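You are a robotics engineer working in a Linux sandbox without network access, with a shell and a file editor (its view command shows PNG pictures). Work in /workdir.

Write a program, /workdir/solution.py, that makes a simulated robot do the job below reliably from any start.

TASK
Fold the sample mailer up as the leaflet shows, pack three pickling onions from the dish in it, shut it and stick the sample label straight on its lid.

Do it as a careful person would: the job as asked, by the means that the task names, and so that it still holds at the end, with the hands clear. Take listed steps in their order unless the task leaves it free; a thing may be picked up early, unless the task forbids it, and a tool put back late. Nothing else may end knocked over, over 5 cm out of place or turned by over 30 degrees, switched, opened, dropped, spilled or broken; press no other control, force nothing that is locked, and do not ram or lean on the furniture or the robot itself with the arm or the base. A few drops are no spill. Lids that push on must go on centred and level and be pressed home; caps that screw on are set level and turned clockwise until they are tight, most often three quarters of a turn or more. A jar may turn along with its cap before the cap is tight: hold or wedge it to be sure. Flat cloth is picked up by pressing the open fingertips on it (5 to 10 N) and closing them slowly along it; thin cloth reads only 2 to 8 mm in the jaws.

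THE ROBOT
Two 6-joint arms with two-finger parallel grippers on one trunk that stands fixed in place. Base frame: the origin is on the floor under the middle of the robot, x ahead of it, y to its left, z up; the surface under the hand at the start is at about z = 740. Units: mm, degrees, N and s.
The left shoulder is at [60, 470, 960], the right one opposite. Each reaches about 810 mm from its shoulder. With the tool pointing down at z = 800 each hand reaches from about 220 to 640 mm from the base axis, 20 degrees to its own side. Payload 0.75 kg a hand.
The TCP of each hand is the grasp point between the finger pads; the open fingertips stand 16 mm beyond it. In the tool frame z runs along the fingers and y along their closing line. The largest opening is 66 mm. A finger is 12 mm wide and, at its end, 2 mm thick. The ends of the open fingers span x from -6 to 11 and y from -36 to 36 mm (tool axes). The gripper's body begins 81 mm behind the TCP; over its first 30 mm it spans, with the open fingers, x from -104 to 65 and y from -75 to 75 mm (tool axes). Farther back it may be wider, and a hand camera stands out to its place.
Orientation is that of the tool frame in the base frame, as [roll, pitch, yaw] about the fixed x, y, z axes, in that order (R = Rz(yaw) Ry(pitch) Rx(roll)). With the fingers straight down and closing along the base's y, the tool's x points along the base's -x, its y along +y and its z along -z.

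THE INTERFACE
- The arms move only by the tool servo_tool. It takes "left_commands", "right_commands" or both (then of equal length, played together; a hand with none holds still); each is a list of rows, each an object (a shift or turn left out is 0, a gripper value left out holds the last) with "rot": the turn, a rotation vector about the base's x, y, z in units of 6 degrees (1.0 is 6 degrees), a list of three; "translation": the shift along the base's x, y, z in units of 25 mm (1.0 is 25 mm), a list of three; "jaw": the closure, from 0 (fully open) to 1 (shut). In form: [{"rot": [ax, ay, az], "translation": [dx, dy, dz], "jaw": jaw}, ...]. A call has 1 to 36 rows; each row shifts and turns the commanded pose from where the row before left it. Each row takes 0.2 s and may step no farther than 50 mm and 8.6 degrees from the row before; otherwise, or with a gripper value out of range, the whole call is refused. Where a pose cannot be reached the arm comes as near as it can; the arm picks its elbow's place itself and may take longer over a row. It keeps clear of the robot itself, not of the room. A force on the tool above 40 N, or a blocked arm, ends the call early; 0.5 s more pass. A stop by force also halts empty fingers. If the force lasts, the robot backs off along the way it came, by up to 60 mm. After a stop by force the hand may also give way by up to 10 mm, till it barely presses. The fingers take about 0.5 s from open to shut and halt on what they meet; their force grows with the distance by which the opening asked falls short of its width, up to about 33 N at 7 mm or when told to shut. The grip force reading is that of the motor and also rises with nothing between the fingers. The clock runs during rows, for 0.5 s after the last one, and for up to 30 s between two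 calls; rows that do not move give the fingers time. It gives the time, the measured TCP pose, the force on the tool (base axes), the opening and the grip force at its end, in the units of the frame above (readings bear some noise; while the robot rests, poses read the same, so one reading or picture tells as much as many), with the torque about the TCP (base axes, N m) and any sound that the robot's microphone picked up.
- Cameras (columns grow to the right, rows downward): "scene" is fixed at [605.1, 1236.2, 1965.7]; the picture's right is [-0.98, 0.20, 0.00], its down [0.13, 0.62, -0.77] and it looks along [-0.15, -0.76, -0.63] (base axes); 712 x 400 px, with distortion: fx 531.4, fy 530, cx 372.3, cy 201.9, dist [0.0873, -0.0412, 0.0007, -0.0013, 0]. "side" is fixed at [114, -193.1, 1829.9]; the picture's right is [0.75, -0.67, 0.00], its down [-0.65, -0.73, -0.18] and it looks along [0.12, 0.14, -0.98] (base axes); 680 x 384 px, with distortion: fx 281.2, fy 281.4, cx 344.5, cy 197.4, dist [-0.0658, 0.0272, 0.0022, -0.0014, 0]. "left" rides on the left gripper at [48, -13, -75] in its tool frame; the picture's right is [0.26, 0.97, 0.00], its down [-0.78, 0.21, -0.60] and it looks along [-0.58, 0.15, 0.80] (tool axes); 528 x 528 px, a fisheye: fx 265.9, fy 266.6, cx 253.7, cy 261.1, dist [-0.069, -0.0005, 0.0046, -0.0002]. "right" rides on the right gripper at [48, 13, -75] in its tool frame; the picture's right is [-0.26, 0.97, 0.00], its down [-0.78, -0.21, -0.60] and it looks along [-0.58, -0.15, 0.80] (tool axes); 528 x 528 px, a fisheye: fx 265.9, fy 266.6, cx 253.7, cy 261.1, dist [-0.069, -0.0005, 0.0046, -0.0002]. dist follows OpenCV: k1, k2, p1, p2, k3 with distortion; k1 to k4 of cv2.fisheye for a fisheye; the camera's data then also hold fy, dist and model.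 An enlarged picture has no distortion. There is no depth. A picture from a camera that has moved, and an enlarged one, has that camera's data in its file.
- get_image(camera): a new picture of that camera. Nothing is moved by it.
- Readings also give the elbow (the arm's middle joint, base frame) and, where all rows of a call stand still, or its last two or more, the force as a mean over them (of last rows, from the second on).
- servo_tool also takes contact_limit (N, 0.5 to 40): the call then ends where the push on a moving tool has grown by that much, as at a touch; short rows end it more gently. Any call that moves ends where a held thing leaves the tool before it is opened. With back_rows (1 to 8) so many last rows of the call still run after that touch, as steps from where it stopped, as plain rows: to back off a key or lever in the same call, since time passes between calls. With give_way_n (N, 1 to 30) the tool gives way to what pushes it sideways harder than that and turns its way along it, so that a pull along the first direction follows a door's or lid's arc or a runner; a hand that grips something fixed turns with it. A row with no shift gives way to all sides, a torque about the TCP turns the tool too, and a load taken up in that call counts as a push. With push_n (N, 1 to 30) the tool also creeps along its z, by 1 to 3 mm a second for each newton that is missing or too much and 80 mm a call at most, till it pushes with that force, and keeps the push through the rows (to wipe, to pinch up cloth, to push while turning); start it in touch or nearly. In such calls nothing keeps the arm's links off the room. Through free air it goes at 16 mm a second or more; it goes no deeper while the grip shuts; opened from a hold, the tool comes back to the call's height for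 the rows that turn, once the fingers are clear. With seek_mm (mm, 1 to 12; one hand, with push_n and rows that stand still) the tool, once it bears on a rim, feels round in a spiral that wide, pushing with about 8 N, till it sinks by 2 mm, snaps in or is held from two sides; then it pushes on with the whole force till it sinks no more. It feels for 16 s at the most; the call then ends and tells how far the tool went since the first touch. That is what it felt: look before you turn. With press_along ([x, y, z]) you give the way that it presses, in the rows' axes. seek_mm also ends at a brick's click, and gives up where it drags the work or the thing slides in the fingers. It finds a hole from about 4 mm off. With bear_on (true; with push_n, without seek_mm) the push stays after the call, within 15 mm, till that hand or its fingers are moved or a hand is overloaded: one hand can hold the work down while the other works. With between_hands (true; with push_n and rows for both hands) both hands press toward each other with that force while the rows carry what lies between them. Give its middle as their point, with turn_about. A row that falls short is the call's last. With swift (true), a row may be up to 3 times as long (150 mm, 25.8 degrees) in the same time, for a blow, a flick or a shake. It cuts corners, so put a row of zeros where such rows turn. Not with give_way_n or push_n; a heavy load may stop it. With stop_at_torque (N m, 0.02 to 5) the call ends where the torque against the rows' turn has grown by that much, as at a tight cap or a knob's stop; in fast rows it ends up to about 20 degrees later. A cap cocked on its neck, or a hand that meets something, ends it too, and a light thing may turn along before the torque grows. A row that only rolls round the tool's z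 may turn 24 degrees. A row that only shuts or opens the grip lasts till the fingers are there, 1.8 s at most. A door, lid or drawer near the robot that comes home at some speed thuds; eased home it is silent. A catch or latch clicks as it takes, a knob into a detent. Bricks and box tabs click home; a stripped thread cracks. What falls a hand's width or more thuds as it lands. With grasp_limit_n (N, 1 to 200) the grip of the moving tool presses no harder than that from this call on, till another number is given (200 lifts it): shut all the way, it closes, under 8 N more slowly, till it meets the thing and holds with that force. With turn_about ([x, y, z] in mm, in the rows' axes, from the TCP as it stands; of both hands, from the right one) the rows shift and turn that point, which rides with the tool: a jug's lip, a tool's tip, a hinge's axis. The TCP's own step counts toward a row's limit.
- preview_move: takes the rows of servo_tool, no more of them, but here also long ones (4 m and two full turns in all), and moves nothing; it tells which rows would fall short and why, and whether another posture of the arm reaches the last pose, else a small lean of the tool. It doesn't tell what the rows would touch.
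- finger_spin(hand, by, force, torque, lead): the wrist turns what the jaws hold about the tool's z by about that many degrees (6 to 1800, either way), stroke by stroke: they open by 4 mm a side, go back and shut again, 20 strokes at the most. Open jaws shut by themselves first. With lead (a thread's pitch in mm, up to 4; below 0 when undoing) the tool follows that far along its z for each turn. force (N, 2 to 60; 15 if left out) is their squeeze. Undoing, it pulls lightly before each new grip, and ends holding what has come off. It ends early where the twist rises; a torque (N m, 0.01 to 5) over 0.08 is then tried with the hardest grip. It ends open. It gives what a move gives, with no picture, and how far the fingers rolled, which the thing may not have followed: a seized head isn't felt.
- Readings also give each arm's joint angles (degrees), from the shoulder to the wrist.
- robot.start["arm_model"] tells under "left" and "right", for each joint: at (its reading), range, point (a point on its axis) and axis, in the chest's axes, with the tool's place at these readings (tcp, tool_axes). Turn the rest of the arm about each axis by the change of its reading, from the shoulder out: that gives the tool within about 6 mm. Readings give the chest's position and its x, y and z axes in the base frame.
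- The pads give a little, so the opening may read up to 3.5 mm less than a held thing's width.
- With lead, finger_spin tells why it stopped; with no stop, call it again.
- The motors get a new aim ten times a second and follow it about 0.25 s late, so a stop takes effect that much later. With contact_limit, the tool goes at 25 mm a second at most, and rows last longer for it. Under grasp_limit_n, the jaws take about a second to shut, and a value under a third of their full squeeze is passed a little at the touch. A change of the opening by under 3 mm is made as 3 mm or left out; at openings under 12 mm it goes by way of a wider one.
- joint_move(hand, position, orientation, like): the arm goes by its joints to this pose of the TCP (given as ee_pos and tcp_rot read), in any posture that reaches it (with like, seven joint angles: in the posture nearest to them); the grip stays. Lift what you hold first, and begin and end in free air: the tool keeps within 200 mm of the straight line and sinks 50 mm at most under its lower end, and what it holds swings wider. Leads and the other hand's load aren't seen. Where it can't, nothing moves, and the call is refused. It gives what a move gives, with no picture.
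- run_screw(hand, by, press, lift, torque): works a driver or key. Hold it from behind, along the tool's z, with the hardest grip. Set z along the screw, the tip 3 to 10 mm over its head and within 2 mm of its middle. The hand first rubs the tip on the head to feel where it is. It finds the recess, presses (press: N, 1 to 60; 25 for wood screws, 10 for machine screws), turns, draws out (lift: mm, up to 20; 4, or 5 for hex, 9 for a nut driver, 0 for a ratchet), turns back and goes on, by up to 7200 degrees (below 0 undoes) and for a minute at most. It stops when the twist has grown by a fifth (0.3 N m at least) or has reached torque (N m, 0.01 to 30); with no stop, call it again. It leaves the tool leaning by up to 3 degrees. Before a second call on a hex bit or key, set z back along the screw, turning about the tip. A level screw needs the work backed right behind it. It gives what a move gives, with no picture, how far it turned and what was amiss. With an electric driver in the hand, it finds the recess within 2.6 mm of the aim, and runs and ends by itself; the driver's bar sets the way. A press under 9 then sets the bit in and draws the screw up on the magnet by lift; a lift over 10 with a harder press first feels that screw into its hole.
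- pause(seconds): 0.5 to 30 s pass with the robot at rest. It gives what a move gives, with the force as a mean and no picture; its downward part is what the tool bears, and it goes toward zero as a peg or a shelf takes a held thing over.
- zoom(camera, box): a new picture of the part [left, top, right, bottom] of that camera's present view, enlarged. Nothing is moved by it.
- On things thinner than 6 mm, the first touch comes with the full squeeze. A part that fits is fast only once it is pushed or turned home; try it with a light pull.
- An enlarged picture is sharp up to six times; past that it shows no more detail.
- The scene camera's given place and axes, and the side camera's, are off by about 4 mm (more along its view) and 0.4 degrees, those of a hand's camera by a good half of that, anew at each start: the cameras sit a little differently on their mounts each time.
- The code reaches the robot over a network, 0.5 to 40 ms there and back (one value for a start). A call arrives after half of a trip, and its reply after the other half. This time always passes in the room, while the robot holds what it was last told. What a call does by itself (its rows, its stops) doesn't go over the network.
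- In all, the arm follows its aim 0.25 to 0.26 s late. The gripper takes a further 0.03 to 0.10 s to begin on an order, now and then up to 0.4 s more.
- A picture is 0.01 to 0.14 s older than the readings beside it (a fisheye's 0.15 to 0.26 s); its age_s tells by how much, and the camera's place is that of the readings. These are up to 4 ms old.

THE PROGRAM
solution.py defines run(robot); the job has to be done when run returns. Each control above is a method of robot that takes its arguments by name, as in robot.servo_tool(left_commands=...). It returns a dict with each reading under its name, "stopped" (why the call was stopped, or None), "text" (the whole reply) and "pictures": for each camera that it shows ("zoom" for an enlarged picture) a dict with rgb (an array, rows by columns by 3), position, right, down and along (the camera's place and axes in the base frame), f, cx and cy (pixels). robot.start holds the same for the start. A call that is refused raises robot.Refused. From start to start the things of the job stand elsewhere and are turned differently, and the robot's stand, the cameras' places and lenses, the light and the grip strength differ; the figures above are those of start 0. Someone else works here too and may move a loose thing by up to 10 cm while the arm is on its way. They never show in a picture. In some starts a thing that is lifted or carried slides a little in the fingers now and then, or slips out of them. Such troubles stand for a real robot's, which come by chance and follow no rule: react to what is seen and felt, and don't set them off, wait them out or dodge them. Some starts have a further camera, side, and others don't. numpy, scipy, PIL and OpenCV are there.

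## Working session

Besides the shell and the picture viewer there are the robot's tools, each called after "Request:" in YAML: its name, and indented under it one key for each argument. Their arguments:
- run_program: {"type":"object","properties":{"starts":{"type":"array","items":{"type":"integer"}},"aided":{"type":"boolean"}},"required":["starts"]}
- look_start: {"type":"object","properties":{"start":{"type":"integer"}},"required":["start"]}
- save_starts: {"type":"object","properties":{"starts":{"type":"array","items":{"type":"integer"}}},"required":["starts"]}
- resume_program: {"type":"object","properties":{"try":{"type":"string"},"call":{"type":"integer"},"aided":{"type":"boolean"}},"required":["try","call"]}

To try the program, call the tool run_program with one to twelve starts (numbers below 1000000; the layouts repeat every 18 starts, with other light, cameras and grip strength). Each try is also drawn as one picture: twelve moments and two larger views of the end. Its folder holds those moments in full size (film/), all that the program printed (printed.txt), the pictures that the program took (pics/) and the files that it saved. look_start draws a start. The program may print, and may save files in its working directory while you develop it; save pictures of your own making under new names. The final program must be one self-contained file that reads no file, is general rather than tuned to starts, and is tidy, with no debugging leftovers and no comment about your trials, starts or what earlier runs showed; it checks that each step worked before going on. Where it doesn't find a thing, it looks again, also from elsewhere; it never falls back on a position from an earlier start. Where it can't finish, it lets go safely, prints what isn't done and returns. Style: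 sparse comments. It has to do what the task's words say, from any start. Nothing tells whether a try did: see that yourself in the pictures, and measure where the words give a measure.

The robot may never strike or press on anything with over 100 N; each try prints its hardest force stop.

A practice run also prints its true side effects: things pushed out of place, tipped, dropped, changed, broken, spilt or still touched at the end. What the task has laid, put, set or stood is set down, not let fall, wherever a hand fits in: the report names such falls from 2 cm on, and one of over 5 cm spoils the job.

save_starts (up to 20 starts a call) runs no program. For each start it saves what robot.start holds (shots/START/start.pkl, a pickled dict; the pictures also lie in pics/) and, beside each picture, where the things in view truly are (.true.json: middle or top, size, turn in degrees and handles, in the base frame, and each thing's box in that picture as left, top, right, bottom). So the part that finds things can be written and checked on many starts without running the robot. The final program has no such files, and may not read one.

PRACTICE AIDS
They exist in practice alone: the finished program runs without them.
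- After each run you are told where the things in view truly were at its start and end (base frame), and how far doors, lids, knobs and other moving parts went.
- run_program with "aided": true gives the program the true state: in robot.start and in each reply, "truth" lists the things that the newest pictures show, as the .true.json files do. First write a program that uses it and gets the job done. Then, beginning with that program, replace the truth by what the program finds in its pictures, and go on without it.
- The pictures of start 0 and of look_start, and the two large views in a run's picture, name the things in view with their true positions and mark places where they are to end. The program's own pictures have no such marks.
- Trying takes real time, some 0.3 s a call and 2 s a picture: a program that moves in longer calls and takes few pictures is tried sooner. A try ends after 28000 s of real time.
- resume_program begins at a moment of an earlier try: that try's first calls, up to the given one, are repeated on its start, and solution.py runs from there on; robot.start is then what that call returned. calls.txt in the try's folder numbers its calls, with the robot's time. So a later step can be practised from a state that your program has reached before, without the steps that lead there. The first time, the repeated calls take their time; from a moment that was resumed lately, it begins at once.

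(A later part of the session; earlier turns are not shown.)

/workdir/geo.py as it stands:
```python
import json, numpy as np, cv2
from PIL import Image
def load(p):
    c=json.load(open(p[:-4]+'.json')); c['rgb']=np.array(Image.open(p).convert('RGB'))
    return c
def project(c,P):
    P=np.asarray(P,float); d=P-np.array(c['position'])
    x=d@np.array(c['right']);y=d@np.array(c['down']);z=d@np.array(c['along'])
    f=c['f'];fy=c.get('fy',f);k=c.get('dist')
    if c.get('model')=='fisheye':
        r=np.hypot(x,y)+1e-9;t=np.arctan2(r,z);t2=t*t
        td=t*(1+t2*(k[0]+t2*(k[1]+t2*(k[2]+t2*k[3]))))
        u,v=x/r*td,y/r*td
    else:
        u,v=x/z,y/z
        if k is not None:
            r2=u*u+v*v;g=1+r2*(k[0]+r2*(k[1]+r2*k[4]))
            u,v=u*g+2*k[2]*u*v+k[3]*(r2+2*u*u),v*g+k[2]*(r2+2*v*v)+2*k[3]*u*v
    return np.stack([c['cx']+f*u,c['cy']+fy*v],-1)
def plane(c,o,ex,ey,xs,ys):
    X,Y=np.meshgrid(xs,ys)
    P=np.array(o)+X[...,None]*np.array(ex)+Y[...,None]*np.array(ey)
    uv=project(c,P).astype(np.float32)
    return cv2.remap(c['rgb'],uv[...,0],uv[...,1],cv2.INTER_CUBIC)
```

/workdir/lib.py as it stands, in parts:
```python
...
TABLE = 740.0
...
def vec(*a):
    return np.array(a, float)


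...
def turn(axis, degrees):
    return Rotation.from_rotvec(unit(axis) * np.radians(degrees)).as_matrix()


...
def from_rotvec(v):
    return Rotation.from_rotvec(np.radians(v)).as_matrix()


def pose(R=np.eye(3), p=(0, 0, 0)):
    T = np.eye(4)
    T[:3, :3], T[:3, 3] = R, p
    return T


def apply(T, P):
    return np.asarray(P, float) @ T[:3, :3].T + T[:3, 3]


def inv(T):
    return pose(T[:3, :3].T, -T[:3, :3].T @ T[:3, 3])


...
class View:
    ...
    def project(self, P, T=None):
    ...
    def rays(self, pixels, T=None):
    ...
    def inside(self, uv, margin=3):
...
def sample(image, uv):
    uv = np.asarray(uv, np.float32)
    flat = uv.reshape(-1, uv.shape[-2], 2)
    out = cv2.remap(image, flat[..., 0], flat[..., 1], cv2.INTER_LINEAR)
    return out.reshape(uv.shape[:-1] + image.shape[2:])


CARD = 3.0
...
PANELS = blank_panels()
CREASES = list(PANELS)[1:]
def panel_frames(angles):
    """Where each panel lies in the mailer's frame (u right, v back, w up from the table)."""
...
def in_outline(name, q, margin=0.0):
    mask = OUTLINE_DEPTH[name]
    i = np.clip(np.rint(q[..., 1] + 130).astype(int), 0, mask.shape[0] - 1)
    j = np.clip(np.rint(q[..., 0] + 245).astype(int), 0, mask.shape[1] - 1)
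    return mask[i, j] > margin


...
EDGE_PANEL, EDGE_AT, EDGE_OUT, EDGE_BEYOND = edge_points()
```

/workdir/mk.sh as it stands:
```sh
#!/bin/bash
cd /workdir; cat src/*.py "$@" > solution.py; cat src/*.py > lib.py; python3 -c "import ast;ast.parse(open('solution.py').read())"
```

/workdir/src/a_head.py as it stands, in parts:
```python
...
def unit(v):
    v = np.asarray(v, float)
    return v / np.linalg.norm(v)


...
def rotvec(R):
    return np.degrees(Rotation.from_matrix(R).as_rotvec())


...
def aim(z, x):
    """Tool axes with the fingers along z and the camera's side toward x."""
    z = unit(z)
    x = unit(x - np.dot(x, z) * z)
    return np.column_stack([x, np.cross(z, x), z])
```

View /workdir/v/a.png

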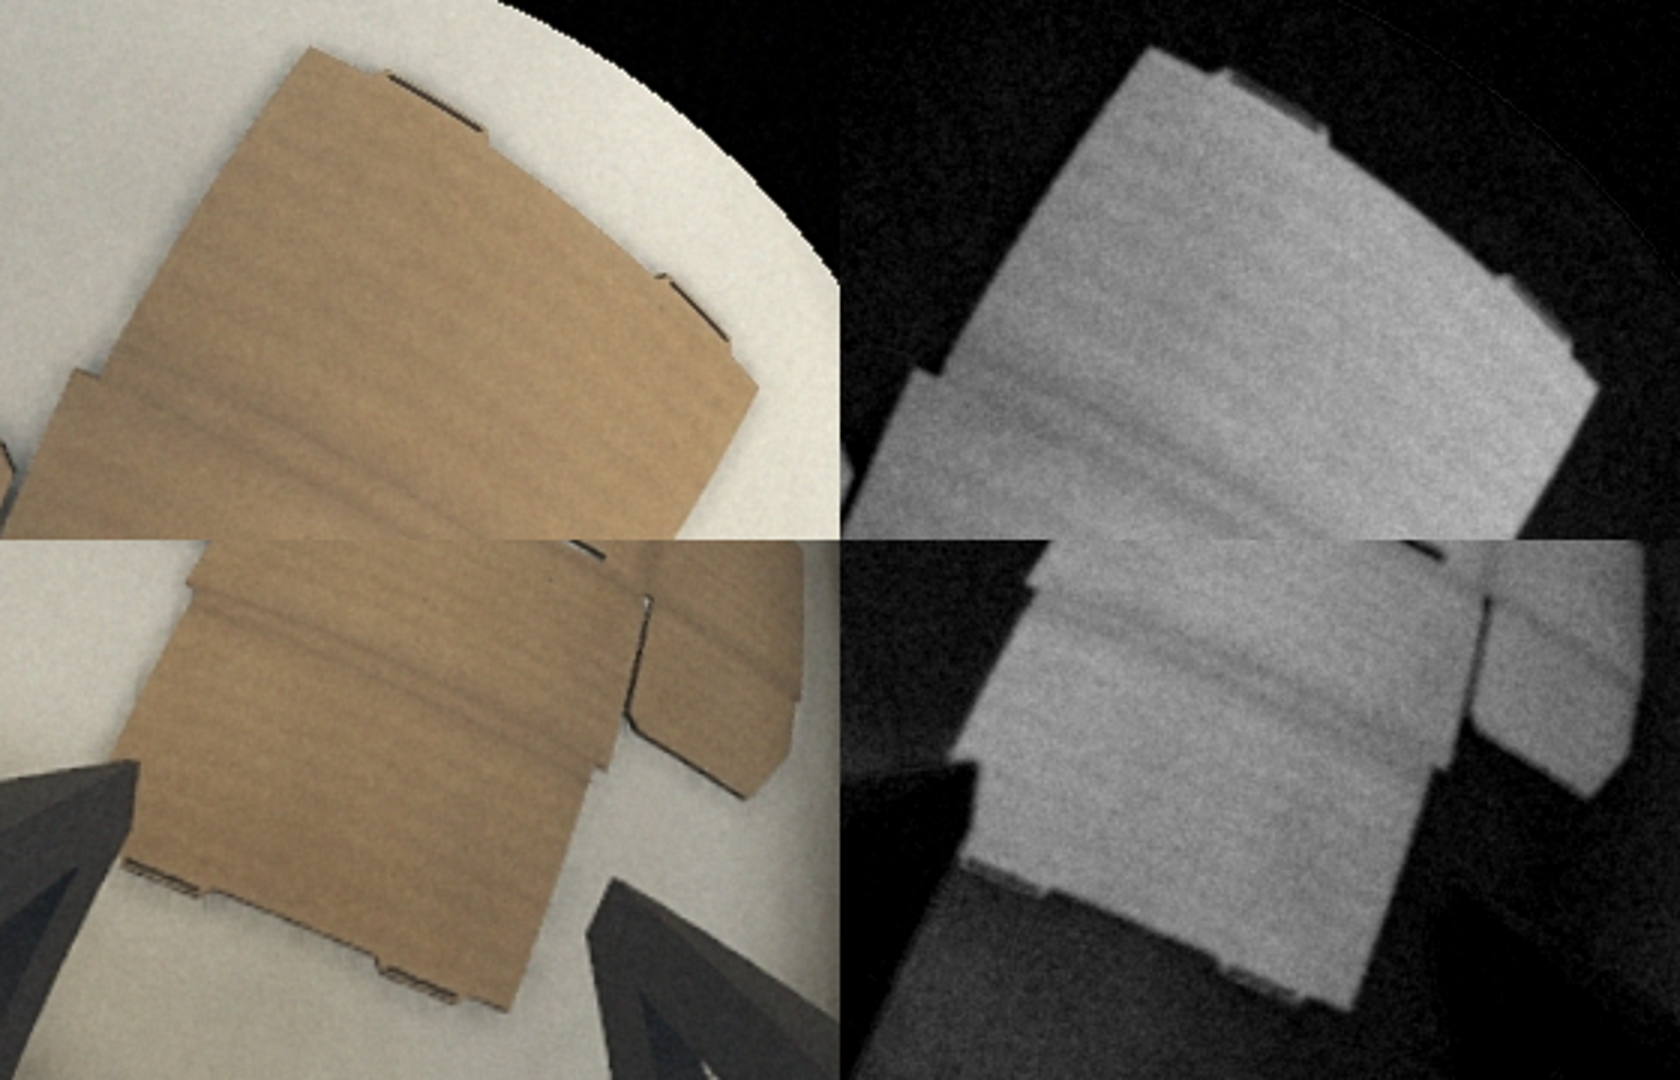

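```bash
cd /workdir; cat > src/d_fit.py <<'E'

class Shot(View):
    """A view prepared for finding card in it, with what is known of its camera's error."""

    def __init__(self, picture, sigma=(5.0, 0.4), pivot=None, fix=np.eye(4), hand=None):
        super().__init__(picture)
        self.T = fix @ self.T
        self.start = self.T
        self.pivot = self.T[:3, 3] if pivot is None else pivot
        self.sigma = np.repeat(sigma, 3)
        self.hand = hand
        self.error = np.zeros(6)
        self.balance()

    def balance(self):
        grid = np.mgrid[190:620:8, -480:480:8, TABLE:TABLE + 1].reshape(3, -1).T
        uv = self.project(grid)
        rgb = cv2.GaussianBlur(self.rgb.astype(np.float32), (0, 0), 0.7)
        seen = sample(rgb, uv[None])[0][self.inside(uv)]
        if len(seen) < 30:
            seen = rgb[::8, ::8].reshape(-1, 3)
        seen = seen[seen[:, 2] >= np.percentile(seen[:, 2], 97) * 0.75]
        self.colour = c = rgb / np.maximum(np.median(seen, 0), 1)
        self.light = c.mean(2)
        self.warm = c[..., 0] - c[..., 2]
        soft = cv2.GaussianBlur(c, (0, 0), 0.8)
        self.ratio = 2 * (soft[..., 0] - soft[..., 2]) / (soft[..., 0] + soft[..., 2] + 0.08)
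        self.card = np.clip((self.ratio - 0.2) / 0.16, 0, 1)
        self.clear = (1 - self.card) * np.clip((self.light - 0.33) / 0.12, 0, 1)

    def moved(self, error):
        R = from_rotvec(error[3:])
        return pose(R, self.pivot + error[:3] - R @ self.pivot) @ self.start


class Mailer:
    """Where the mailer stands and how far each crease is folded."""

    def __init__(self, x, y, yaw, angles=None):
        self.place = vec(x, y, yaw)
        self.angles = dict.fromkeys(CREASES, 0.0)
        self.angles.update(angles or {})

    def copy(self):
        return Mailer(*self.place, self.angles)

    @property
    def T(self):
        return pose(turn(Z, self.place[2]), (*self.place[:2], TABLE))

    def frames(self):
        T = self.T
        return np.array([T @ F for F in panel_frames(self.angles).values()])


def first_hit(frames, origin, points, skip):
    """For each line of sight, the nearest panel crossed and how far along (1 is at the point)."""
    near, which = np.full(len(points), np.inf), np.full(len(points), -1)
    for k, name in enumerate(PANELS):
        to_panel = inv(frames[k])
        o = apply(to_panel, origin)
        d = apply(to_panel, points) - o
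        t = -o[2] / np.where(np.abs(d[:, 2]) < 1e-9, 1e-9, d[:, 2])
        hit = (t > 0) & (t < near) & (skip != k) & in_outline(name, o + d * t[:, None])
        near[hit], which[hit] = t[hit], k
    return near, which


def visible_edges(shot, frames):
    """Model edges in view: panel, point on it, pixel, pixel normal, whether on the outline."""
    eye = shot.T[:3, 3]
    facing = np.einsum("ki,ki->k", frames[:, :3, 2], eye - frames[:, :3, 3])
    F = frames[EDGE_PANEL]
    local = EDGE_AT + np.outer(np.sign(facing)[EDGE_PANEL] * CARD / 2, Z)
    crease = EDGE_BEYOND >= 0
    local[crease] += EDGE_OUT[crease] * 1.0
    P = np.einsum("kij,kj->ki", F[:, :3, :3], local) + F[:, :3, 3]
    out = np.einsum("kij,kj->ki", F[:, :3, :3], EDGE_OUT)
    along = np.cross(F[:, :3, 2], out)
    uv = shot.project(P)
    t = shot.project(P + along * 0.5) - uv
    n = np.column_stack([t[:, 1], -t[:, 0]]) / (np.linalg.norm(t, axis=1)[:, None] + 1e-9)
    spread = np.einsum("ki,ki->k", n, shot.project(P + out) - uv)
    n *= np.sign(spread)[:, None]
    distance = np.linalg.norm(P - eye, axis=1)
    near, _ = first_hit(frames, eye, P - out * 2, EDGE_PANEL)
    ok = shot.inside(uv, 6) & ((1 - near) * distance < 4) & (np.abs(spread) > 0.1)
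    ok &= np.abs(facing[EDGE_PANEL]) / distance > 0.12
    beside = eye + shot.rays(uv + n * 5) * distance[:, None]
    near, behind = first_hit(frames, eye, beside, EDGE_PANEL)
    near2, _ = first_hit(frames, eye, eye + shot.rays(uv + n * 2.5) * distance[:, None], EDGE_PANEL)
    outline = (behind < 0) & ~np.isfinite(near2)
    bent = np.einsum("ki,ki->k", F[:, :3, 2], frames[behind][:, :3, 2]) < 0.9
    inner = (behind >= 0) & (((near - 1) * distance > 8) | (crease & bent & (behind == EDGE_BEYOND)))
    ok &= outline | inner
    return EDGE_PANEL[ok], local[ok], uv[ok], n[ok], outline[ok]


def find_edges(shot, uv, n, outline, reach):
    """How far along each normal the edge shows in the picture, and how surely."""
    d = np.arange(-reach - 7, reach + 8)
    side = np.column_stack([-n[:, 1], n[:, 0]])
    line = uv[:, None] + n[:, None] * d[None, :, None]
    valid = shot.inside(line, 1)
    stack = np.dstack([shot.card, shot.clear, shot.warm, np.log(shot.colour[..., 0] + 0.05)])
    profile = sum(sample(stack, line + side[:, None] * k) for k in (-1.5, 0, 1.5)) / 3
    card, clear, warm, red = np.moveaxis(profile, -1, 0)

    def window(a, first, last):
        return sum(np.roll(a, -k, 1) for k in range(first, last + 1)) / (last - first + 1)

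    fall = (np.roll(warm, 1, 1) - np.roll(warm, -1, 1)) / (window(warm, -4, -2).clip(0.03) + 0.02)
    rim = window(card * valid, -4, -2) * window(clear * valid, 3, 5) * np.clip(fall, 0, 1) / 0.4
    step = np.abs(np.roll(red, 1, 1) - np.roll(red, -1, 1))
    fold = window(card * valid, -5, -2) * window(card * valid, 2, 5) * np.clip(step / 0.16, 0, 1.5) * 0.7
    score = np.where(outline[:, None], rim, fold)[:, 6:-6]
    d = d[6:-6]
    best = np.argmax(np.minimum(score[:, 1:-1], 1) * (1 - 0.5 * (d[1:-1] / (reach + 1.0)) ** 2)
                     + 0.01 * score[:, 1:-1], 1) + 1
    k = np.arange(len(uv))
    for _ in range(2):
        best = np.clip(best + np.argmax([score[k, best + j] for j in (-1, 0, 1)], 0) - 1, 1, len(d) - 2)
    a, b, c = score[k, best - 1], score[k, best], score[k, best + 1]
    shift = np.clip(0.5 * (c - a) / np.maximum(2 * b - a - c, 1e-6), -0.5, 0.5)
    weight = np.clip((b - 0.25) / 0.35, 0, 1) * np.where(outline, 1, 0.5)
    return d[best] + shift, weight


def fit(mailer, shots, place_sigma=(5, 5, 2), free=None, reaches=(24, 14, 8, 4, 3)):
    """Moves the model and the cameras till the edges match. free: crease -> doubt in degrees."""
    free = free or {}
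    names = list(free)
    count = 3 + len(names)
    prior = np.r_[mailer.place, [mailer.angles[c] for c in names], np.zeros(6 * len(shots))]
    sigma = np.concatenate([place_sigma, list(free.values())] + [s.sigma for s in shots])
    x = np.concatenate([prior[:count]] + [s.error for s in shots])

    def model(x):
        return Mailer(*x[:3], {**mailer.angles, **dict(zip(names, x[3:count]))})

    def world(frames, panel, local):
        F = frames[panel]
        return np.einsum("kij,kj->ki", F[:, :3, :3], local) + F[:, :3, 3]

    for reach in reaches:
        frames = model(x).frames()
        nudged = [model(x + 0.05 * e).frames() for e in np.eye(len(x))[:count]]
        rows = []
        for i, shot in enumerate(shots):
            mine = slice(count + 6 * i, count + 6 * i + 6)
            shot.T = shot.moved(x[mine])
            panel, local, uv, n, outline = visible_edges(shot, frames)
            shot.matches = None
            if not len(uv):
                continue
            d, w = find_edges(shot, uv, n, outline, reach)
            J = np.zeros((len(uv), len(x)))
            for j in range(count):
                J[:, j] = np.sum(n * (shot.project(world(nudged[j], panel, local)) - uv), 1) / 0.05
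            P = world(frames, panel, local)
            for j, e in enumerate(np.eye(6)):
                J[:, mine.start + j] = np.sum(n * (shot.project(P, shot.moved(x[mine] + 0.05 * e)) - uv), 1) / 0.05
            shot.matches = (uv, n, d, w, outline, panel)
            rows.append((J, d, w))
        if not rows:
            break
        J, d, w = (np.concatenate(a) for a in zip(*rows))
        step = np.zeros(len(x))
        for scale in (0.6, 0.4, 0.25, 0.25):
            scale = max(reach * scale, 1.0)
            W = w / (1 + ((d - J @ step) / scale) ** 2) ** 2 / (9 + 2 * scale ** 2)
            H = J.T @ (J * W[:, None]) + np.diag(sigma ** -2.0)
            step = np.linalg.solve(H, J.T @ (W * d) + (prior - x) / sigma ** 2)
        x = x + step
    found = model(x)
    found.doubt = dict(zip(["x", "y", "yaw"] + names, np.sqrt(np.diag(np.linalg.inv(H))))) if rows else {}
    found.support = float(np.sum(w * (np.abs(d - J @ step) < 1.5))) if rows else 0.0
    found.cost = float(np.sum(((x - prior) / sigma) ** 2))
    for i, shot in enumerate(shots):
        shot.error = x[count + 6 * i:count + 6 * i + 6]
        shot.T = shot.moved(shot.error)
    return found

E
cat > dbg.py <<'E'
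import cv2, numpy as np
from PIL import Image
from lib import *
def overlay(shot,m,scale=1):
    im=cv2.resize(shot.rgb,None,fx=scale,fy=scale,interpolation=cv2.INTER_CUBIC)
    panel,local,uv,n,o=visible_edges(shot,m.frames())
    if len(uv):
        d,w=find_edges(shot,uv,n,o,3)
        for p,oo,dd,ww in zip(uv,o,d,w):
            good=ww>0.2 and abs(dd)<1.5
            cv2.circle(im,tuple(np.rint(((p+.5)*scale-.5)*16).astype(int).tolist()),18,((0,200,0) if oo else (0,100,255)) if good else (255,0,0),-1,cv2.LINE_AA,4)
    return im
def grid(ims,out='v/a.png',cols=4,scale=1.0):
    h=max(i.shape[0] for i in ims);w=max(i.shape[1] for i in ims)
    cols=min(cols,len(ims))
    M=np.zeros((h*((len(ims)+cols-1)//cols),w*cols,3),np.uint8)
    for k,i in enumerate(ims): M[k//cols*h:k//cols*h+i.shape[0],k%cols*w:k%cols*w+i.shape[1]]=i
    Image.fromarray(cv2.resize(M,None,fx=scale,fy=scale,interpolation=cv2.INTER_AREA)).save(out)
E
./mk.sh exp/e1.py
cat > t.py <<'E'
from dbg import *
import pickle,glob,time
np.set_printoptions(precision=1,suppress=True,linewidth=200)
M,log,sc,am=pickle.load(open(glob.glob('runs/006*/cal.pkl')[0],'rb'))
ims=[]
for k,(h,p,e,q,pic) in enumerate(log):
    s=Shot(pic,(8,3),np.array(p))
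    m=Mailer(316,-47,-95) if k<16 else Mailer(351,-42,-98)
    t=time.time();f=fit(m,[s],(.01,.01,.01),reaches=(40,30,24,14,8,4,3))
    R=Rotation.from_euler('xyz',e,degrees=True).as_matrix()
    print(k,h,np.array(p),np.array(q),'err',s.error,'tool',R.T@s.error[:3],R.T@s.error[3:],round(f.support),round(time.time()-t,2))
    ims.append(overlay(s,f))
grid(ims[:8]+ims[-5:-1],scale=.8)
E
python3 t.py
```

```text
0 left [299.7 101.5 947.4] [ 57.   18.6   0.   86.5  -0.1  75.6 -32.5] err [-1.8 -1.3  6.8 -2.3  1.8  4.5] tool [-1.2 -1.9 -6.8] [ 1.8 -2.3 -4.5] 210 0.07
1 left [300.  102.  847.8] [ 57.   26.    0.   95.3  -0.2  59.3 -32.4] err [-1.8 -3.   6.7 -2.1  1.5  5.1] tool [-2.9 -1.9 -6.7] [ 1.6 -2.1 -5.1] 188 0.07
2 left [299.1 101.7 787.1] [ 57.   32.7   0.   97.5   0.   50.4 -32.9] err [-1.8 -1.9  6.2 -2.   1.4  5.3] tool [-1.9 -1.8 -6.2] [ 1.4 -2.1 -5.3] 147 0.07
3 left [327.4  51.  786.4] [ 50.8  33.3   0.  101.8  35.8  29.1 -68.3] err [ 3.9 -0.7  6.  -2.3  2.4  5.1] tool [-3.3  3.9 -5.1] [-0.1 -2.3 -5.6] 144 0.07
4 left [327.2  51.8 785.2] [ 50.8  33.4   0.  101.9  36.   29.  111. ] err [-1.8 -3.4  6.9 -0.5  1.4  3.7] tool [ 6.2  1.8 -4.7] [ 0.4  0.6 -3.9] 78 0.06
5 left [327.1 201.4 810.7] [ 25.5  20.7   0.  131.9  83.2  40.   42.4] err [ 6.3  3.1  6.1 -1.3  2.4  4.8] tool [ 2.1 -6.2 -6.6] [ 1.6  1.4 -5.1] 128 0.07
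6 left [326.6  54.2 784.8] [ 45.9  33.8   0.  112.1  91.3  29.4 143.7] err [ 6.9  1.   7.2 -1.7  3.4  4.7] tool [ 6.9  4.3 -5.9] [-1.7  0.9 -5.7] 95 0.07
7 left [395.6   2.6 841.2] [  44.2   37.3    0.    89.  -120.1  -35.9   -0.8] err [ 0.1 -3.6  4.9 -2.5  5.1  6.8] tool [ 0.  6. -1.] [-2.6  1.1 -8.4] 102 0.06
8 left [258.5   3.8 793.4] [  58.4   40.5    0.    84.5 -152.2  -53.8   39.7] err [-1.4 -0.2  5.7 -1.7  0.7 -0. ] tool [-2.9  1.8 -4.8] [-1.7 -0.7  0.3] 12 0.06
9 left [300.6 430.1 995.7] [  9.7 -19.8   0.  122.7  -0.4  77.9   9.7] err [-1.3 -2.2  1.4 -2.3  0.6 -0.7] tool [ 1.3 -2.2 -1.4] [2.3 0.6 0.8] 20 0.06
10 right [ 297.2 -103.2  944.4] [ 57.1  18.5   0.   87.2   0.   75.3 -32.6] err [ -5.6 -12.9   1.2  -0.9   0.2   5.4] tool [12.9  5.6 -0.9] [-0.1  1.  -5.4] 259 0.07
11 right [ 298.6 -101.   847.9] [ 57.1  25.9   0.   95.5   0.   59.  -32.6] err [ -6.3 -13.   -0.3  -0.8   0.1   5.6] tool [13.   6.2  0.4] [-0.   0.8 -5.6] 213 0.07
12 right [ 298.8 -100.8  787.8] [ 57.1  32.6   0.   97.6   0.   50.2 -32.7] err [ -6.2 -12.7  -0.7  -0.8   0.1   5.7] tool [12.7  6.2  0.8] [-0.1  0.8 -5.7] 154 0.07
13 right [328.4 -51.6 786.8] [ 50.8  33.3   0.  101.5  34.7  29.5 -67.7] err [-13.   -6.9  -1.9  -0.3   0.6   6.1] tool [ 7.  13.  -1.3] [-3.2  0.4 -5.2] 115 0.06
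14 right [327.7 -51.7 785. ] [ 50.8  33.5   0.  101.8  35.8  29.  111.3] err [-6.2 -5.8  2.2  0.3  2.2  4.4] tool [-4.2 -6.3 -4.5] [ 3.9  0.3 -3. ] 82 0.06
15 right [ 327.4 -201.2  811.3] [ 25.6  20.4   0.  132.   83.2  39.7  42.4] err [ 0.6 -4.2  1.7  0.7  0.6  6.2] tool [-1.8  0.6 -4.2] [ 4.8  0.6 -4. ] 137 0.07
16 right [327.  -54.1 783.6] [ 45.9  34.    0.  112.   91.4  29.3 143.9] err [ 9.8  0.1 -2.1  1.4 -0.7  0.5] tool [9.8 1.3 1.5] [ 1.4  0.2 -0.9] 112 0.06
17 right [395.9  -2.3 841.8] [  44.2   37.3    0.    89.  -119.9  -35.8   -0.8] err [ 5.4  2.5 -0.5 -0.2 -0.8 -0.5] tool [ 5.4 -1.5  2.1] [-0.2  1.  -0.2] 124 0.06
18 right [257.4  -3.9 793.2] [  58.4   40.4    0.    84.8 -151.8  -53.6   39.4] err [ 5.1  2.9 -1.3  0.7 -1.2 -0.5] tool [ 5.5 -2.5  0.5] [ 0.7  1.2 -0.1] 56 0.06
19 right [ 301.  -429.5  995.5] [  9.7 -19.8   0.  122.7  -0.2  77.9   9.3] err [-1.6 -1.8  1.3 -0.5  0.7  0.1] tool [ 1.7 -1.8 -1.3] [ 0.5  0.7 -0.1] 67 0.07
```

View /workdir/v/a.png

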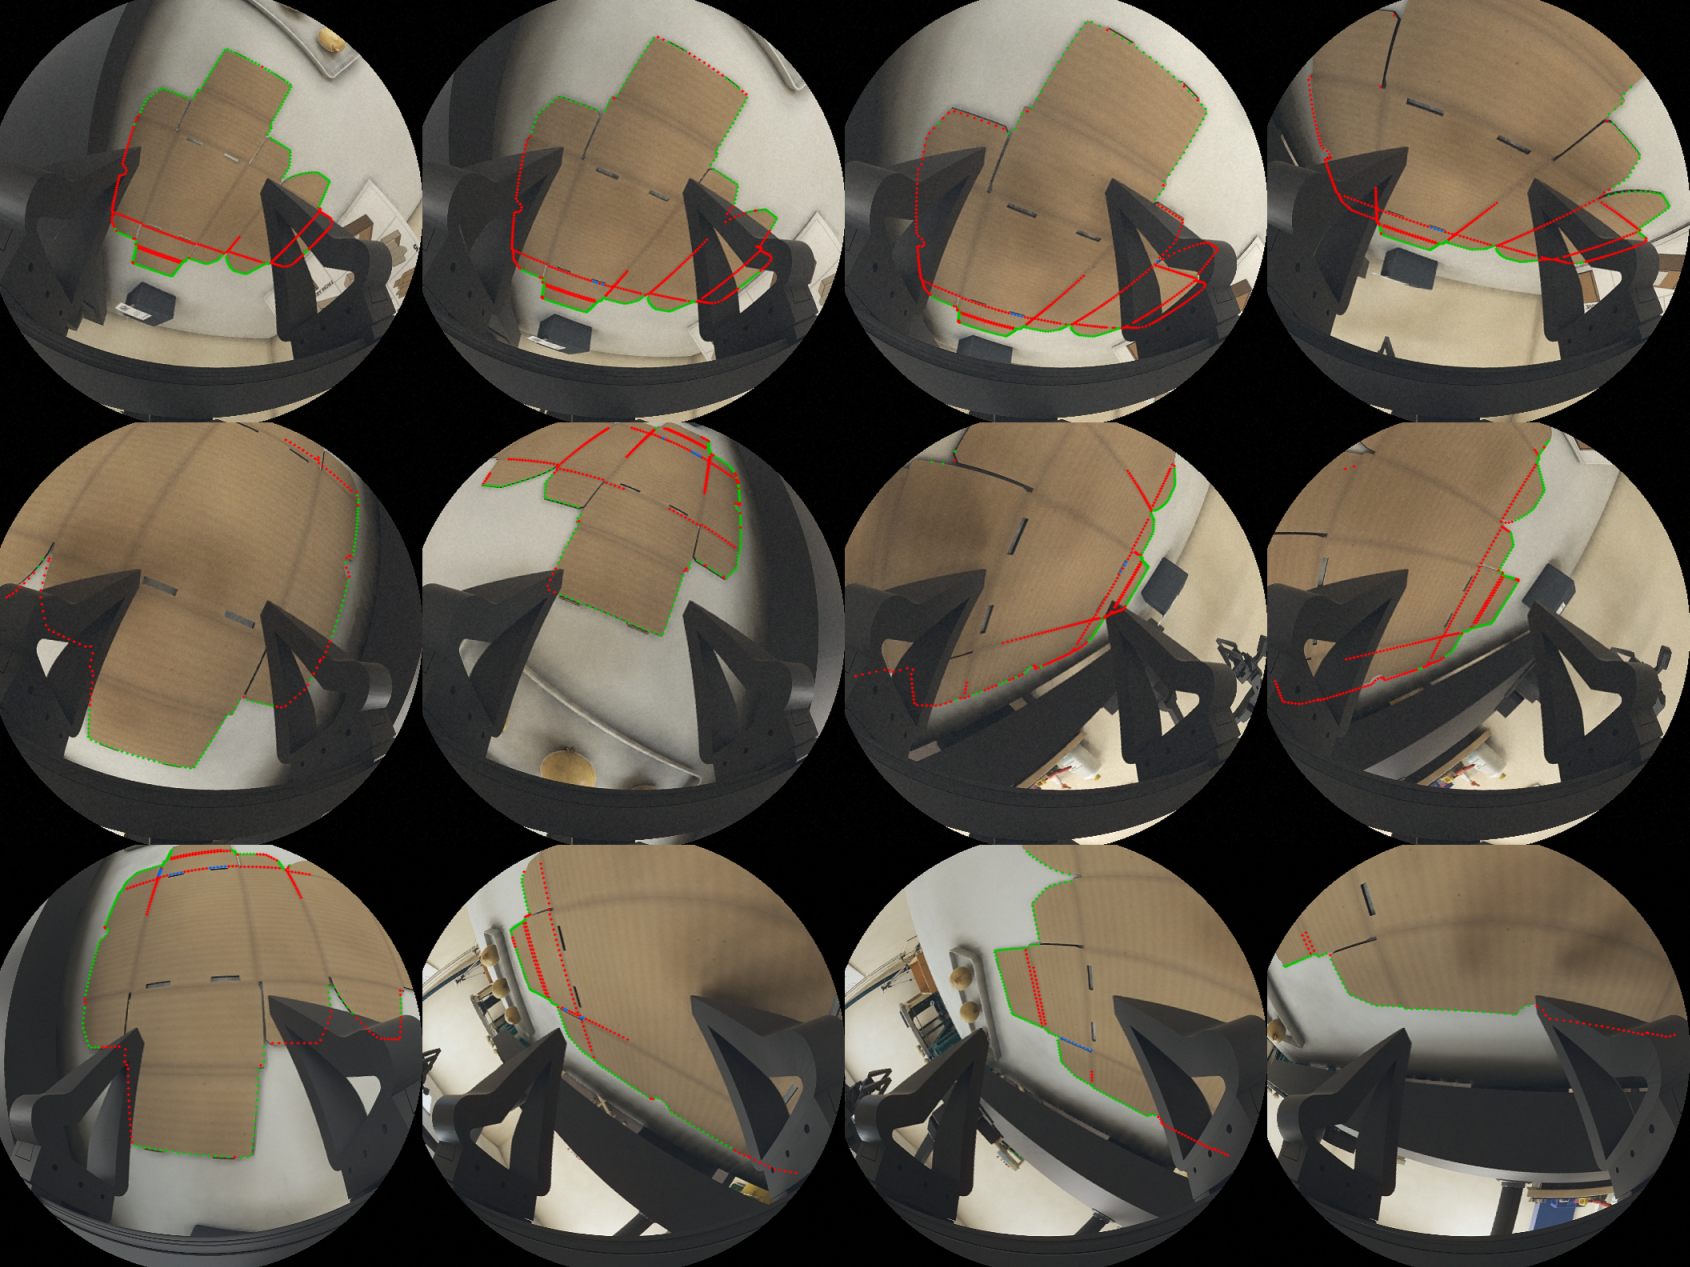

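```bash
cd /workdir; python3 - <<'E'
import re
s=open('src/d_fit.py').read()
s=s.replace("""    inner = (behind >= 0) & (((near - 1) * distance > 8) | (crease & bent & (behind == EDGE_BEYOND)))
""","""    gap = np.abs(np.einsum("ki,ki->k", frames[behind][:, :3, 2], P - frames[behind][:, :3, 3]))
    inner = (behind >= 0) & ((gap > 7) | (crease & bent & (behind == EDGE_BEYOND)))
    outline &= ~crease | (np.einsum("ki,ki->k", F[:, :3, 2], frames[EDGE_BEYOND][:, :3, 2]) < 0.9)
""")
open('src/d_fit.py','w').write(s)
E
./mk.sh exp/e1.py; ls runs/006*/film; cat runs/006*/calls.txt | grep joint | tr '\n' ';'; cat > t.py <<'E'
from dbg import *
import geo,glob
np.set_printoptions(precision=1,suppress=True,linewidth=200)
c=geo.load('runs/006_start12/pics/000_scene.png')
for f in sorted(glob.glob('runs/006*/film/*.png')):
    c['rgb']=np.array(Image.open(f).convert('RGB'))
    s=Shot(c,(.01,.01))
    r=max((fit(Mailer(x,-47,-95),[s],(30,30,10)) for x in (316,351)),key=lambda r:r.support)
    print(f,c['rgb'].shape,r.place,round(r.support))
E
python3 t.py
```

```text
00_0s.png
01_6s.png
02_12s.png
03_18s.png
04_27s.png
05_35s.png
06_45s.png
07_51s.png
08_60s.png
09_68s.png
10_69s.png
11_69s.png
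1 2.1 s joint_move;2 3.8 s joint_move;5 6.0 s joint_move;8 8.1 s joint_move;11 10.7 s joint_move;14 14.9 s joint_move;17 17.7 s joint_move;20 20.9 s joint_move;23 27.0 s joint_move;26 29.5 s joint_move;29 34.5 s joint_move;32 37.4 s joint_move;35 39.6 s joint_move;38 41.6 s joint_move;41 44.2 s joint_move;44 48.5 s joint_move;47 51.3 s joint_move;50 54.5 s joint_move;53 60.5 s joint_move;56 63.0 s joint_move;59 67.9 s joint_move;runs/006_start12/film/00_0s.png (400, 640, 3) [351.9 -98.3 -99. ] 53
runs/006_start12/film/01_6s.png (400, 640, 3) [352.2 -97.7 -99.2] 55
runs/006_start12/film/02_12s.png (400, 640, 3) [352.5 -96.8 -99.4] 54
runs/006_start12/film/03_18s.png (400, 640, 3) [351.5 -98.7 -98.8] 54
runs/006_start12/film/04_27s.png (400, 640, 3) [364.1 -87.8 -91.5] 40
runs/006_start12/film/05_35s.png (400, 640, 3) [364.1 -87.8 -91.5] 39
runs/006_start12/film/06_45s.png (400, 640, 3) [ 363.7 -109.1  -92.4] 49
runs/006_start12/film/07_51s.png (400, 640, 3) [364.2 -88.5 -91.2] 33
runs/006_start12/film/08_60s.png (400, 640, 3) [358.  -36.7 -91.5] 24
runs/006_start12/film/09_68s.png (400, 640, 3) [ 384.5  -58.7 -101.1] 17
runs/006_start12/film/10_69s.png (400, 640, 3) [ 385.1  -62.  -101. ] 17
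runs/006_start12/film/11_69s.png (400, 640, 3) [ 385.2  -61.6 -101.1] 17
```

```bash
cd /workdir; cat > t.py <<'E'
from dbg import *
import geo,glob,pickle
np.set_printoptions(precision=1,suppress=True,linewidth=200)
c=geo.load('runs/006_start12/pics/000_scene.png');print(c['rgb'].shape)
s=Shot(c,(.01,.01));r=fit(Mailer(316,-47,-95),[s],(30,30,10));print(r.place,r.support)
ims=[]
a=np.array(Image.open(sorted(glob.glob('runs/006*/film/*.png'))[0]).convert('RGB')).astype(int)
for f in sorted(glob.glob('runs/006*/film/*.png'))[1:10]:
    b=np.array(Image.open(f).convert('RGB')).astype(int)
    ims.append(np.clip(128+(b-a)*1.5,0,255).astype(np.uint8)[50:,100:500])
grid(ims,cols=5)
E
python3 t.py
```

```text
(400, 712, 3)
[317.1 -50.  -95.4] 233.18703334778547
```

View /workdir/v/a.png

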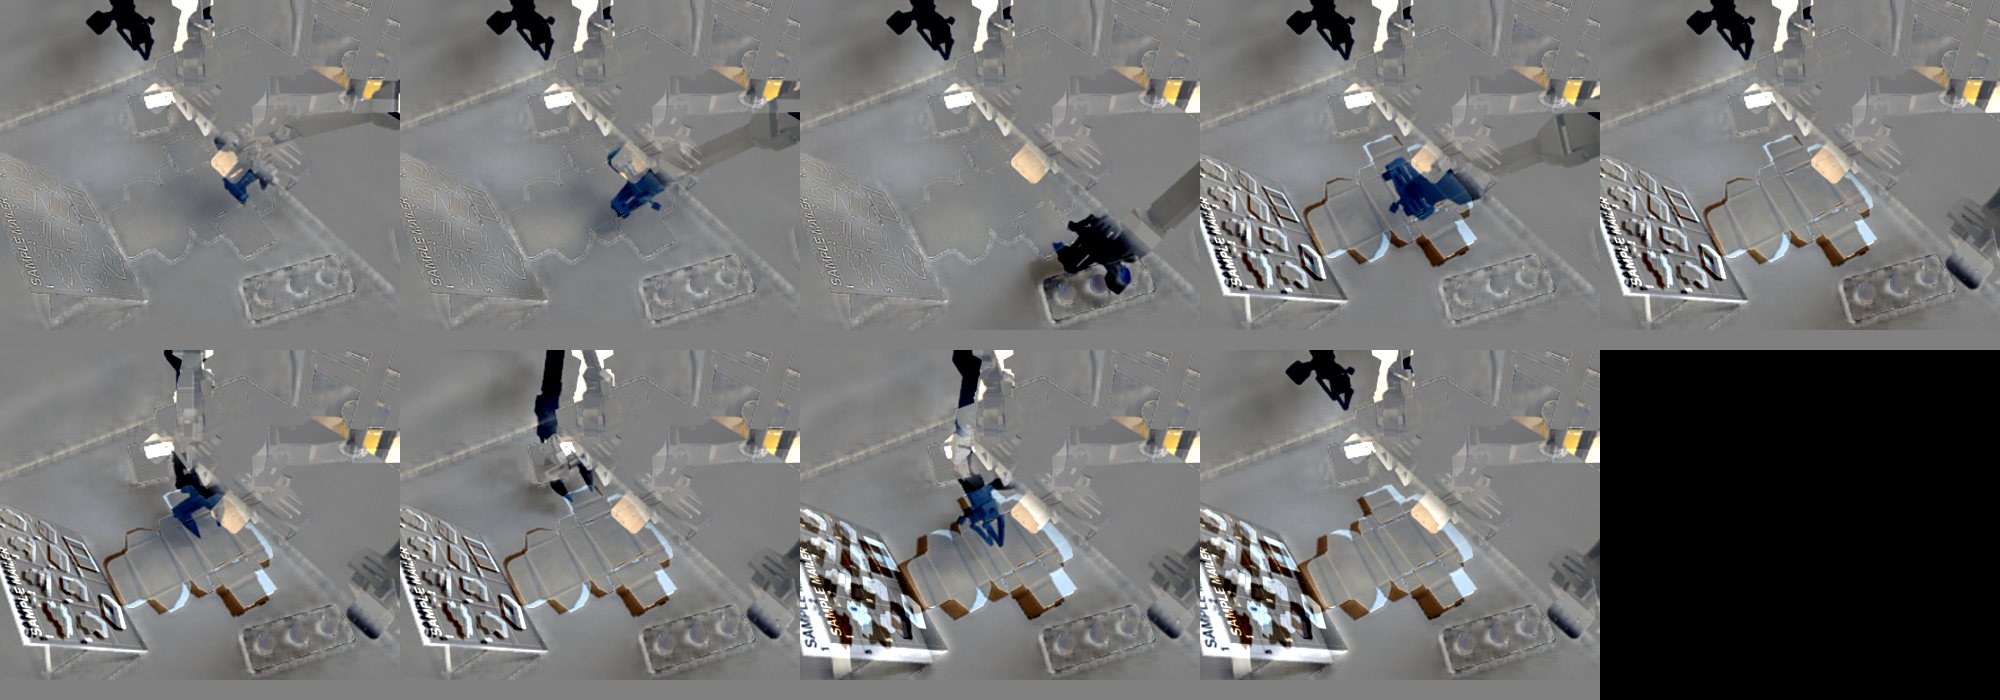

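```bash
cd /workdir
cat > src/e_arm.py <<'E'

JOINTS = (0, 1, 3, 4, 5, 6)
STIFFNESS = 2.0


class Hand:
    """One arm: its readings, its last command, and the model of where it truly is."""

    def __init__(self, name, start):
        self.name, self.side = name, 1 if name == "left" else -1
        model = start["arm_model"][name]
        chest = vec(*start["chest position"])
        self.at = np.array(model["at"])[list(JOINTS)]
        self.range = np.array(model["range"])[list(JOINTS)]
        self.points = np.array(model["point"])[list(JOINTS)] + chest
        self.axes = np.array([unit(model["axis"][j]) for j in JOINTS])
        axes = Rotation.from_matrix(np.array(model["tool_axes"]).T).as_matrix()
        self.home = pose(axes, model["tcp"] + chest)
        self.update(start)
        self.command, self.jaw = self.read.copy(), 0.0

    def update(self, reply):
        n = self.name
        R = Rotation.from_euler("xyz", reply[n + "_tcp_rot"], degrees=True).as_matrix()
        self.read = pose(R, reply[n + "_ee_pos"])
        self.q = np.array(reply[n + "_joint angles"], float)[list(JOINTS)]
        self.force = vec(*reply[n + "_ft_force"])
        self.width = reply[n + "_gripper_width"]

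    def chain(self, q):
        """Tool pose, and each joint's axis and point, at these joint angles."""
        T, axes, points = np.eye(4), [], []
        turns = Rotation.from_rotvec(self.axes * np.radians(q - self.at)[:, None]).as_matrix()
        for R, a, p in zip(turns, self.axes, self.points):
            axes.append(T[:3, :3] @ a)
            points.append(apply(T, p))
            T = T @ pose(R, p - R @ p)
        return T @ self.home, np.array(axes), np.array(points)

    def jacobian(self, q):
        T, axes, points = self.chain(q)
        return T, np.vstack([np.radians(np.cross(axes, T[:3, 3] - points)).T, axes.T])

    def solve(self, target, q):
        """Joint angles near q that give this pose, and by how much they miss it."""
        scale = vec(1, 1, 1, 3, 3, 3)
        for _ in range(30):
            T, J = self.jacobian(q)
            e = difference(target, T) * scale
            if np.abs(e).max() < 0.05:
                break
            J = J * scale[:, None]
            step = np.linalg.solve(J.T @ J + 0.01 * np.eye(6), J.T @ e)
            q = np.clip(q + step / max(1, np.abs(step).max() / 15), *self.range.T)
        return q, np.abs(e).max()


def difference(A, B):
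    return np.r_[A[:3, 3] - B[:3, 3], rotvec(A[:3, :3] @ B[:3, :3].T)]


def shifted(T, d):
    d = np.asarray(d, float)
    R = T[:3, :3] if len(d) == 3 else from_rotvec(d[3:]) @ T[:3, :3]
    return pose(R, T[:3, 3] + d[:3])


def between(A, B, t):
    return shifted(A, difference(B, A) * t)

E
cat > exp/rig0.py <<'E'

class Rig:
    def __init__(self, robot):
        self.robot = robot
        self.left, self.right = Hand("left", robot.start), Hand("right", robot.start)
        self.hands = (self.left, self.right)
        self.reply = robot.start

    def take(self, reply):
        self.reply = reply
        for h in self.hands:
            h.update(reply)
        return reply

    def play(self, paths, speed=30, spin=8, **options):
        """paths: hand -> list of (commanded pose, jaw), played in step."""
        rows = {h: [] for h in paths}
        for k in range(len(next(iter(paths.values())))):
            d = {h: difference(p[k][0], h.command) for h, p in paths.items()}
            n = max(max(np.linalg.norm(v[:3]) / speed, np.linalg.norm(v[3:]) / spin) for v in d.values())
            n = max(1, int(np.ceil(n)))
            for h, v in d.items():
                h.command, jaw = paths[h][k]
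                h.jaw = h.jaw if jaw is None else jaw
                rows[h] += [{"translation": (v[:3] / n / 25).tolist(), "rot": (v[3:] / n / 6).tolist(), "jaw": h.jaw}] * n
        total = len(next(iter(rows.values())))
        for i in range(0, total, 36):
            reply = self.take(self.robot.servo_tool(**{h.name + "_commands": r[i:i + 36] for h, r in rows.items()}, **options))
            if reply["stopped"]:
                log('STOP', reply["stopped"])
                for h in paths:
                    h.command = h.read.copy()
                break
        return reply

LOG = None
def log(*a):
    global LOG
    if LOG is None:
        LOG = open('log.txt', 'w')
    print(*a, file=LOG, flush=True)
np.set_printoptions(precision=1, suppress=True, linewidth=200)
E
cat > exp/e2.py <<'E'

def run(robot):
    import pickle
    g=Rig(robot);data=[]
    m=[t for t in robot.start['truth'] if t['name']=='sample mailer'][0]
    g.play({h:[(pose(aim(-Z,-X),(300,430*h.side,1000)),0)] for h in g.hands})
    for h in g.hands:
        f=vec(1,h.side,1)
        for p,z,x in (((330,100,950),(0,0,-1),(-1,0,0)),((330,100,950),(0,0,-1),(0,1,0)),((330,100,850),(0,0,-1),(0,1,0)),((330,100,810),(0,0,-1),(0,1,0)),
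                      ((330,100,850),(0,0,-1),(1,0,0)),((330,100,850),(0,-.6,-1),(1,0,0)),((330,150,820),(0,-1,-1),(1,0,0)),((330,150,820),(0,-1.5,-1),(1,0,0)),((330,150,850),(0,-1,-1),(1,-1,0)),((330,100,850),(0,-1,-1),(0,-1,0)),
                      ((330,100,850),(0,-.5,-1),(1,0,0)),((330,100,850),(-.5,-.5,-1),(1,0,0)),((400,0,850),(-.5,-.5,-1),(1,0,0)),((300,0,850),(0,-.3,-1),(0,1,0)),((300,0,850),(0,-.3,-1),(-1,0,0)),((300,0,850),(0.3,0,-1),(-1,0,0)),((330,100,950),(0,0,-1),(-1,0,0)),((300,430,1000),(0,0,-1),(-1,0,0))):
            T=pose(aim(f*z,f*x),f*p)
            g.play({h:[(T,0),(T,0),(T,0)]})
            pic=robot.get_image(camera=h.name)
            log(h.name,p,h.q,difference(h.read,T),h.force, difference(h.chain(h.q)[0],h.read))
            data.append((h.name,h.read,h.q,h.force,pic['pictures'][h.name],[t for t in pic['truth'] if t['name'] in('sample mailer','mailer leaflet')]))
    r=robot.get_image(camera='scene')
    st={k:v for k,v in robot.start.items() if k!='pictures'}
    pickle.dump((m,data,r['pictures']['scene'],st),open('cal.pkl','wb'))
E
./mk.sh exp/rig0.py exp/e2.py
```

```text
(no output)
```

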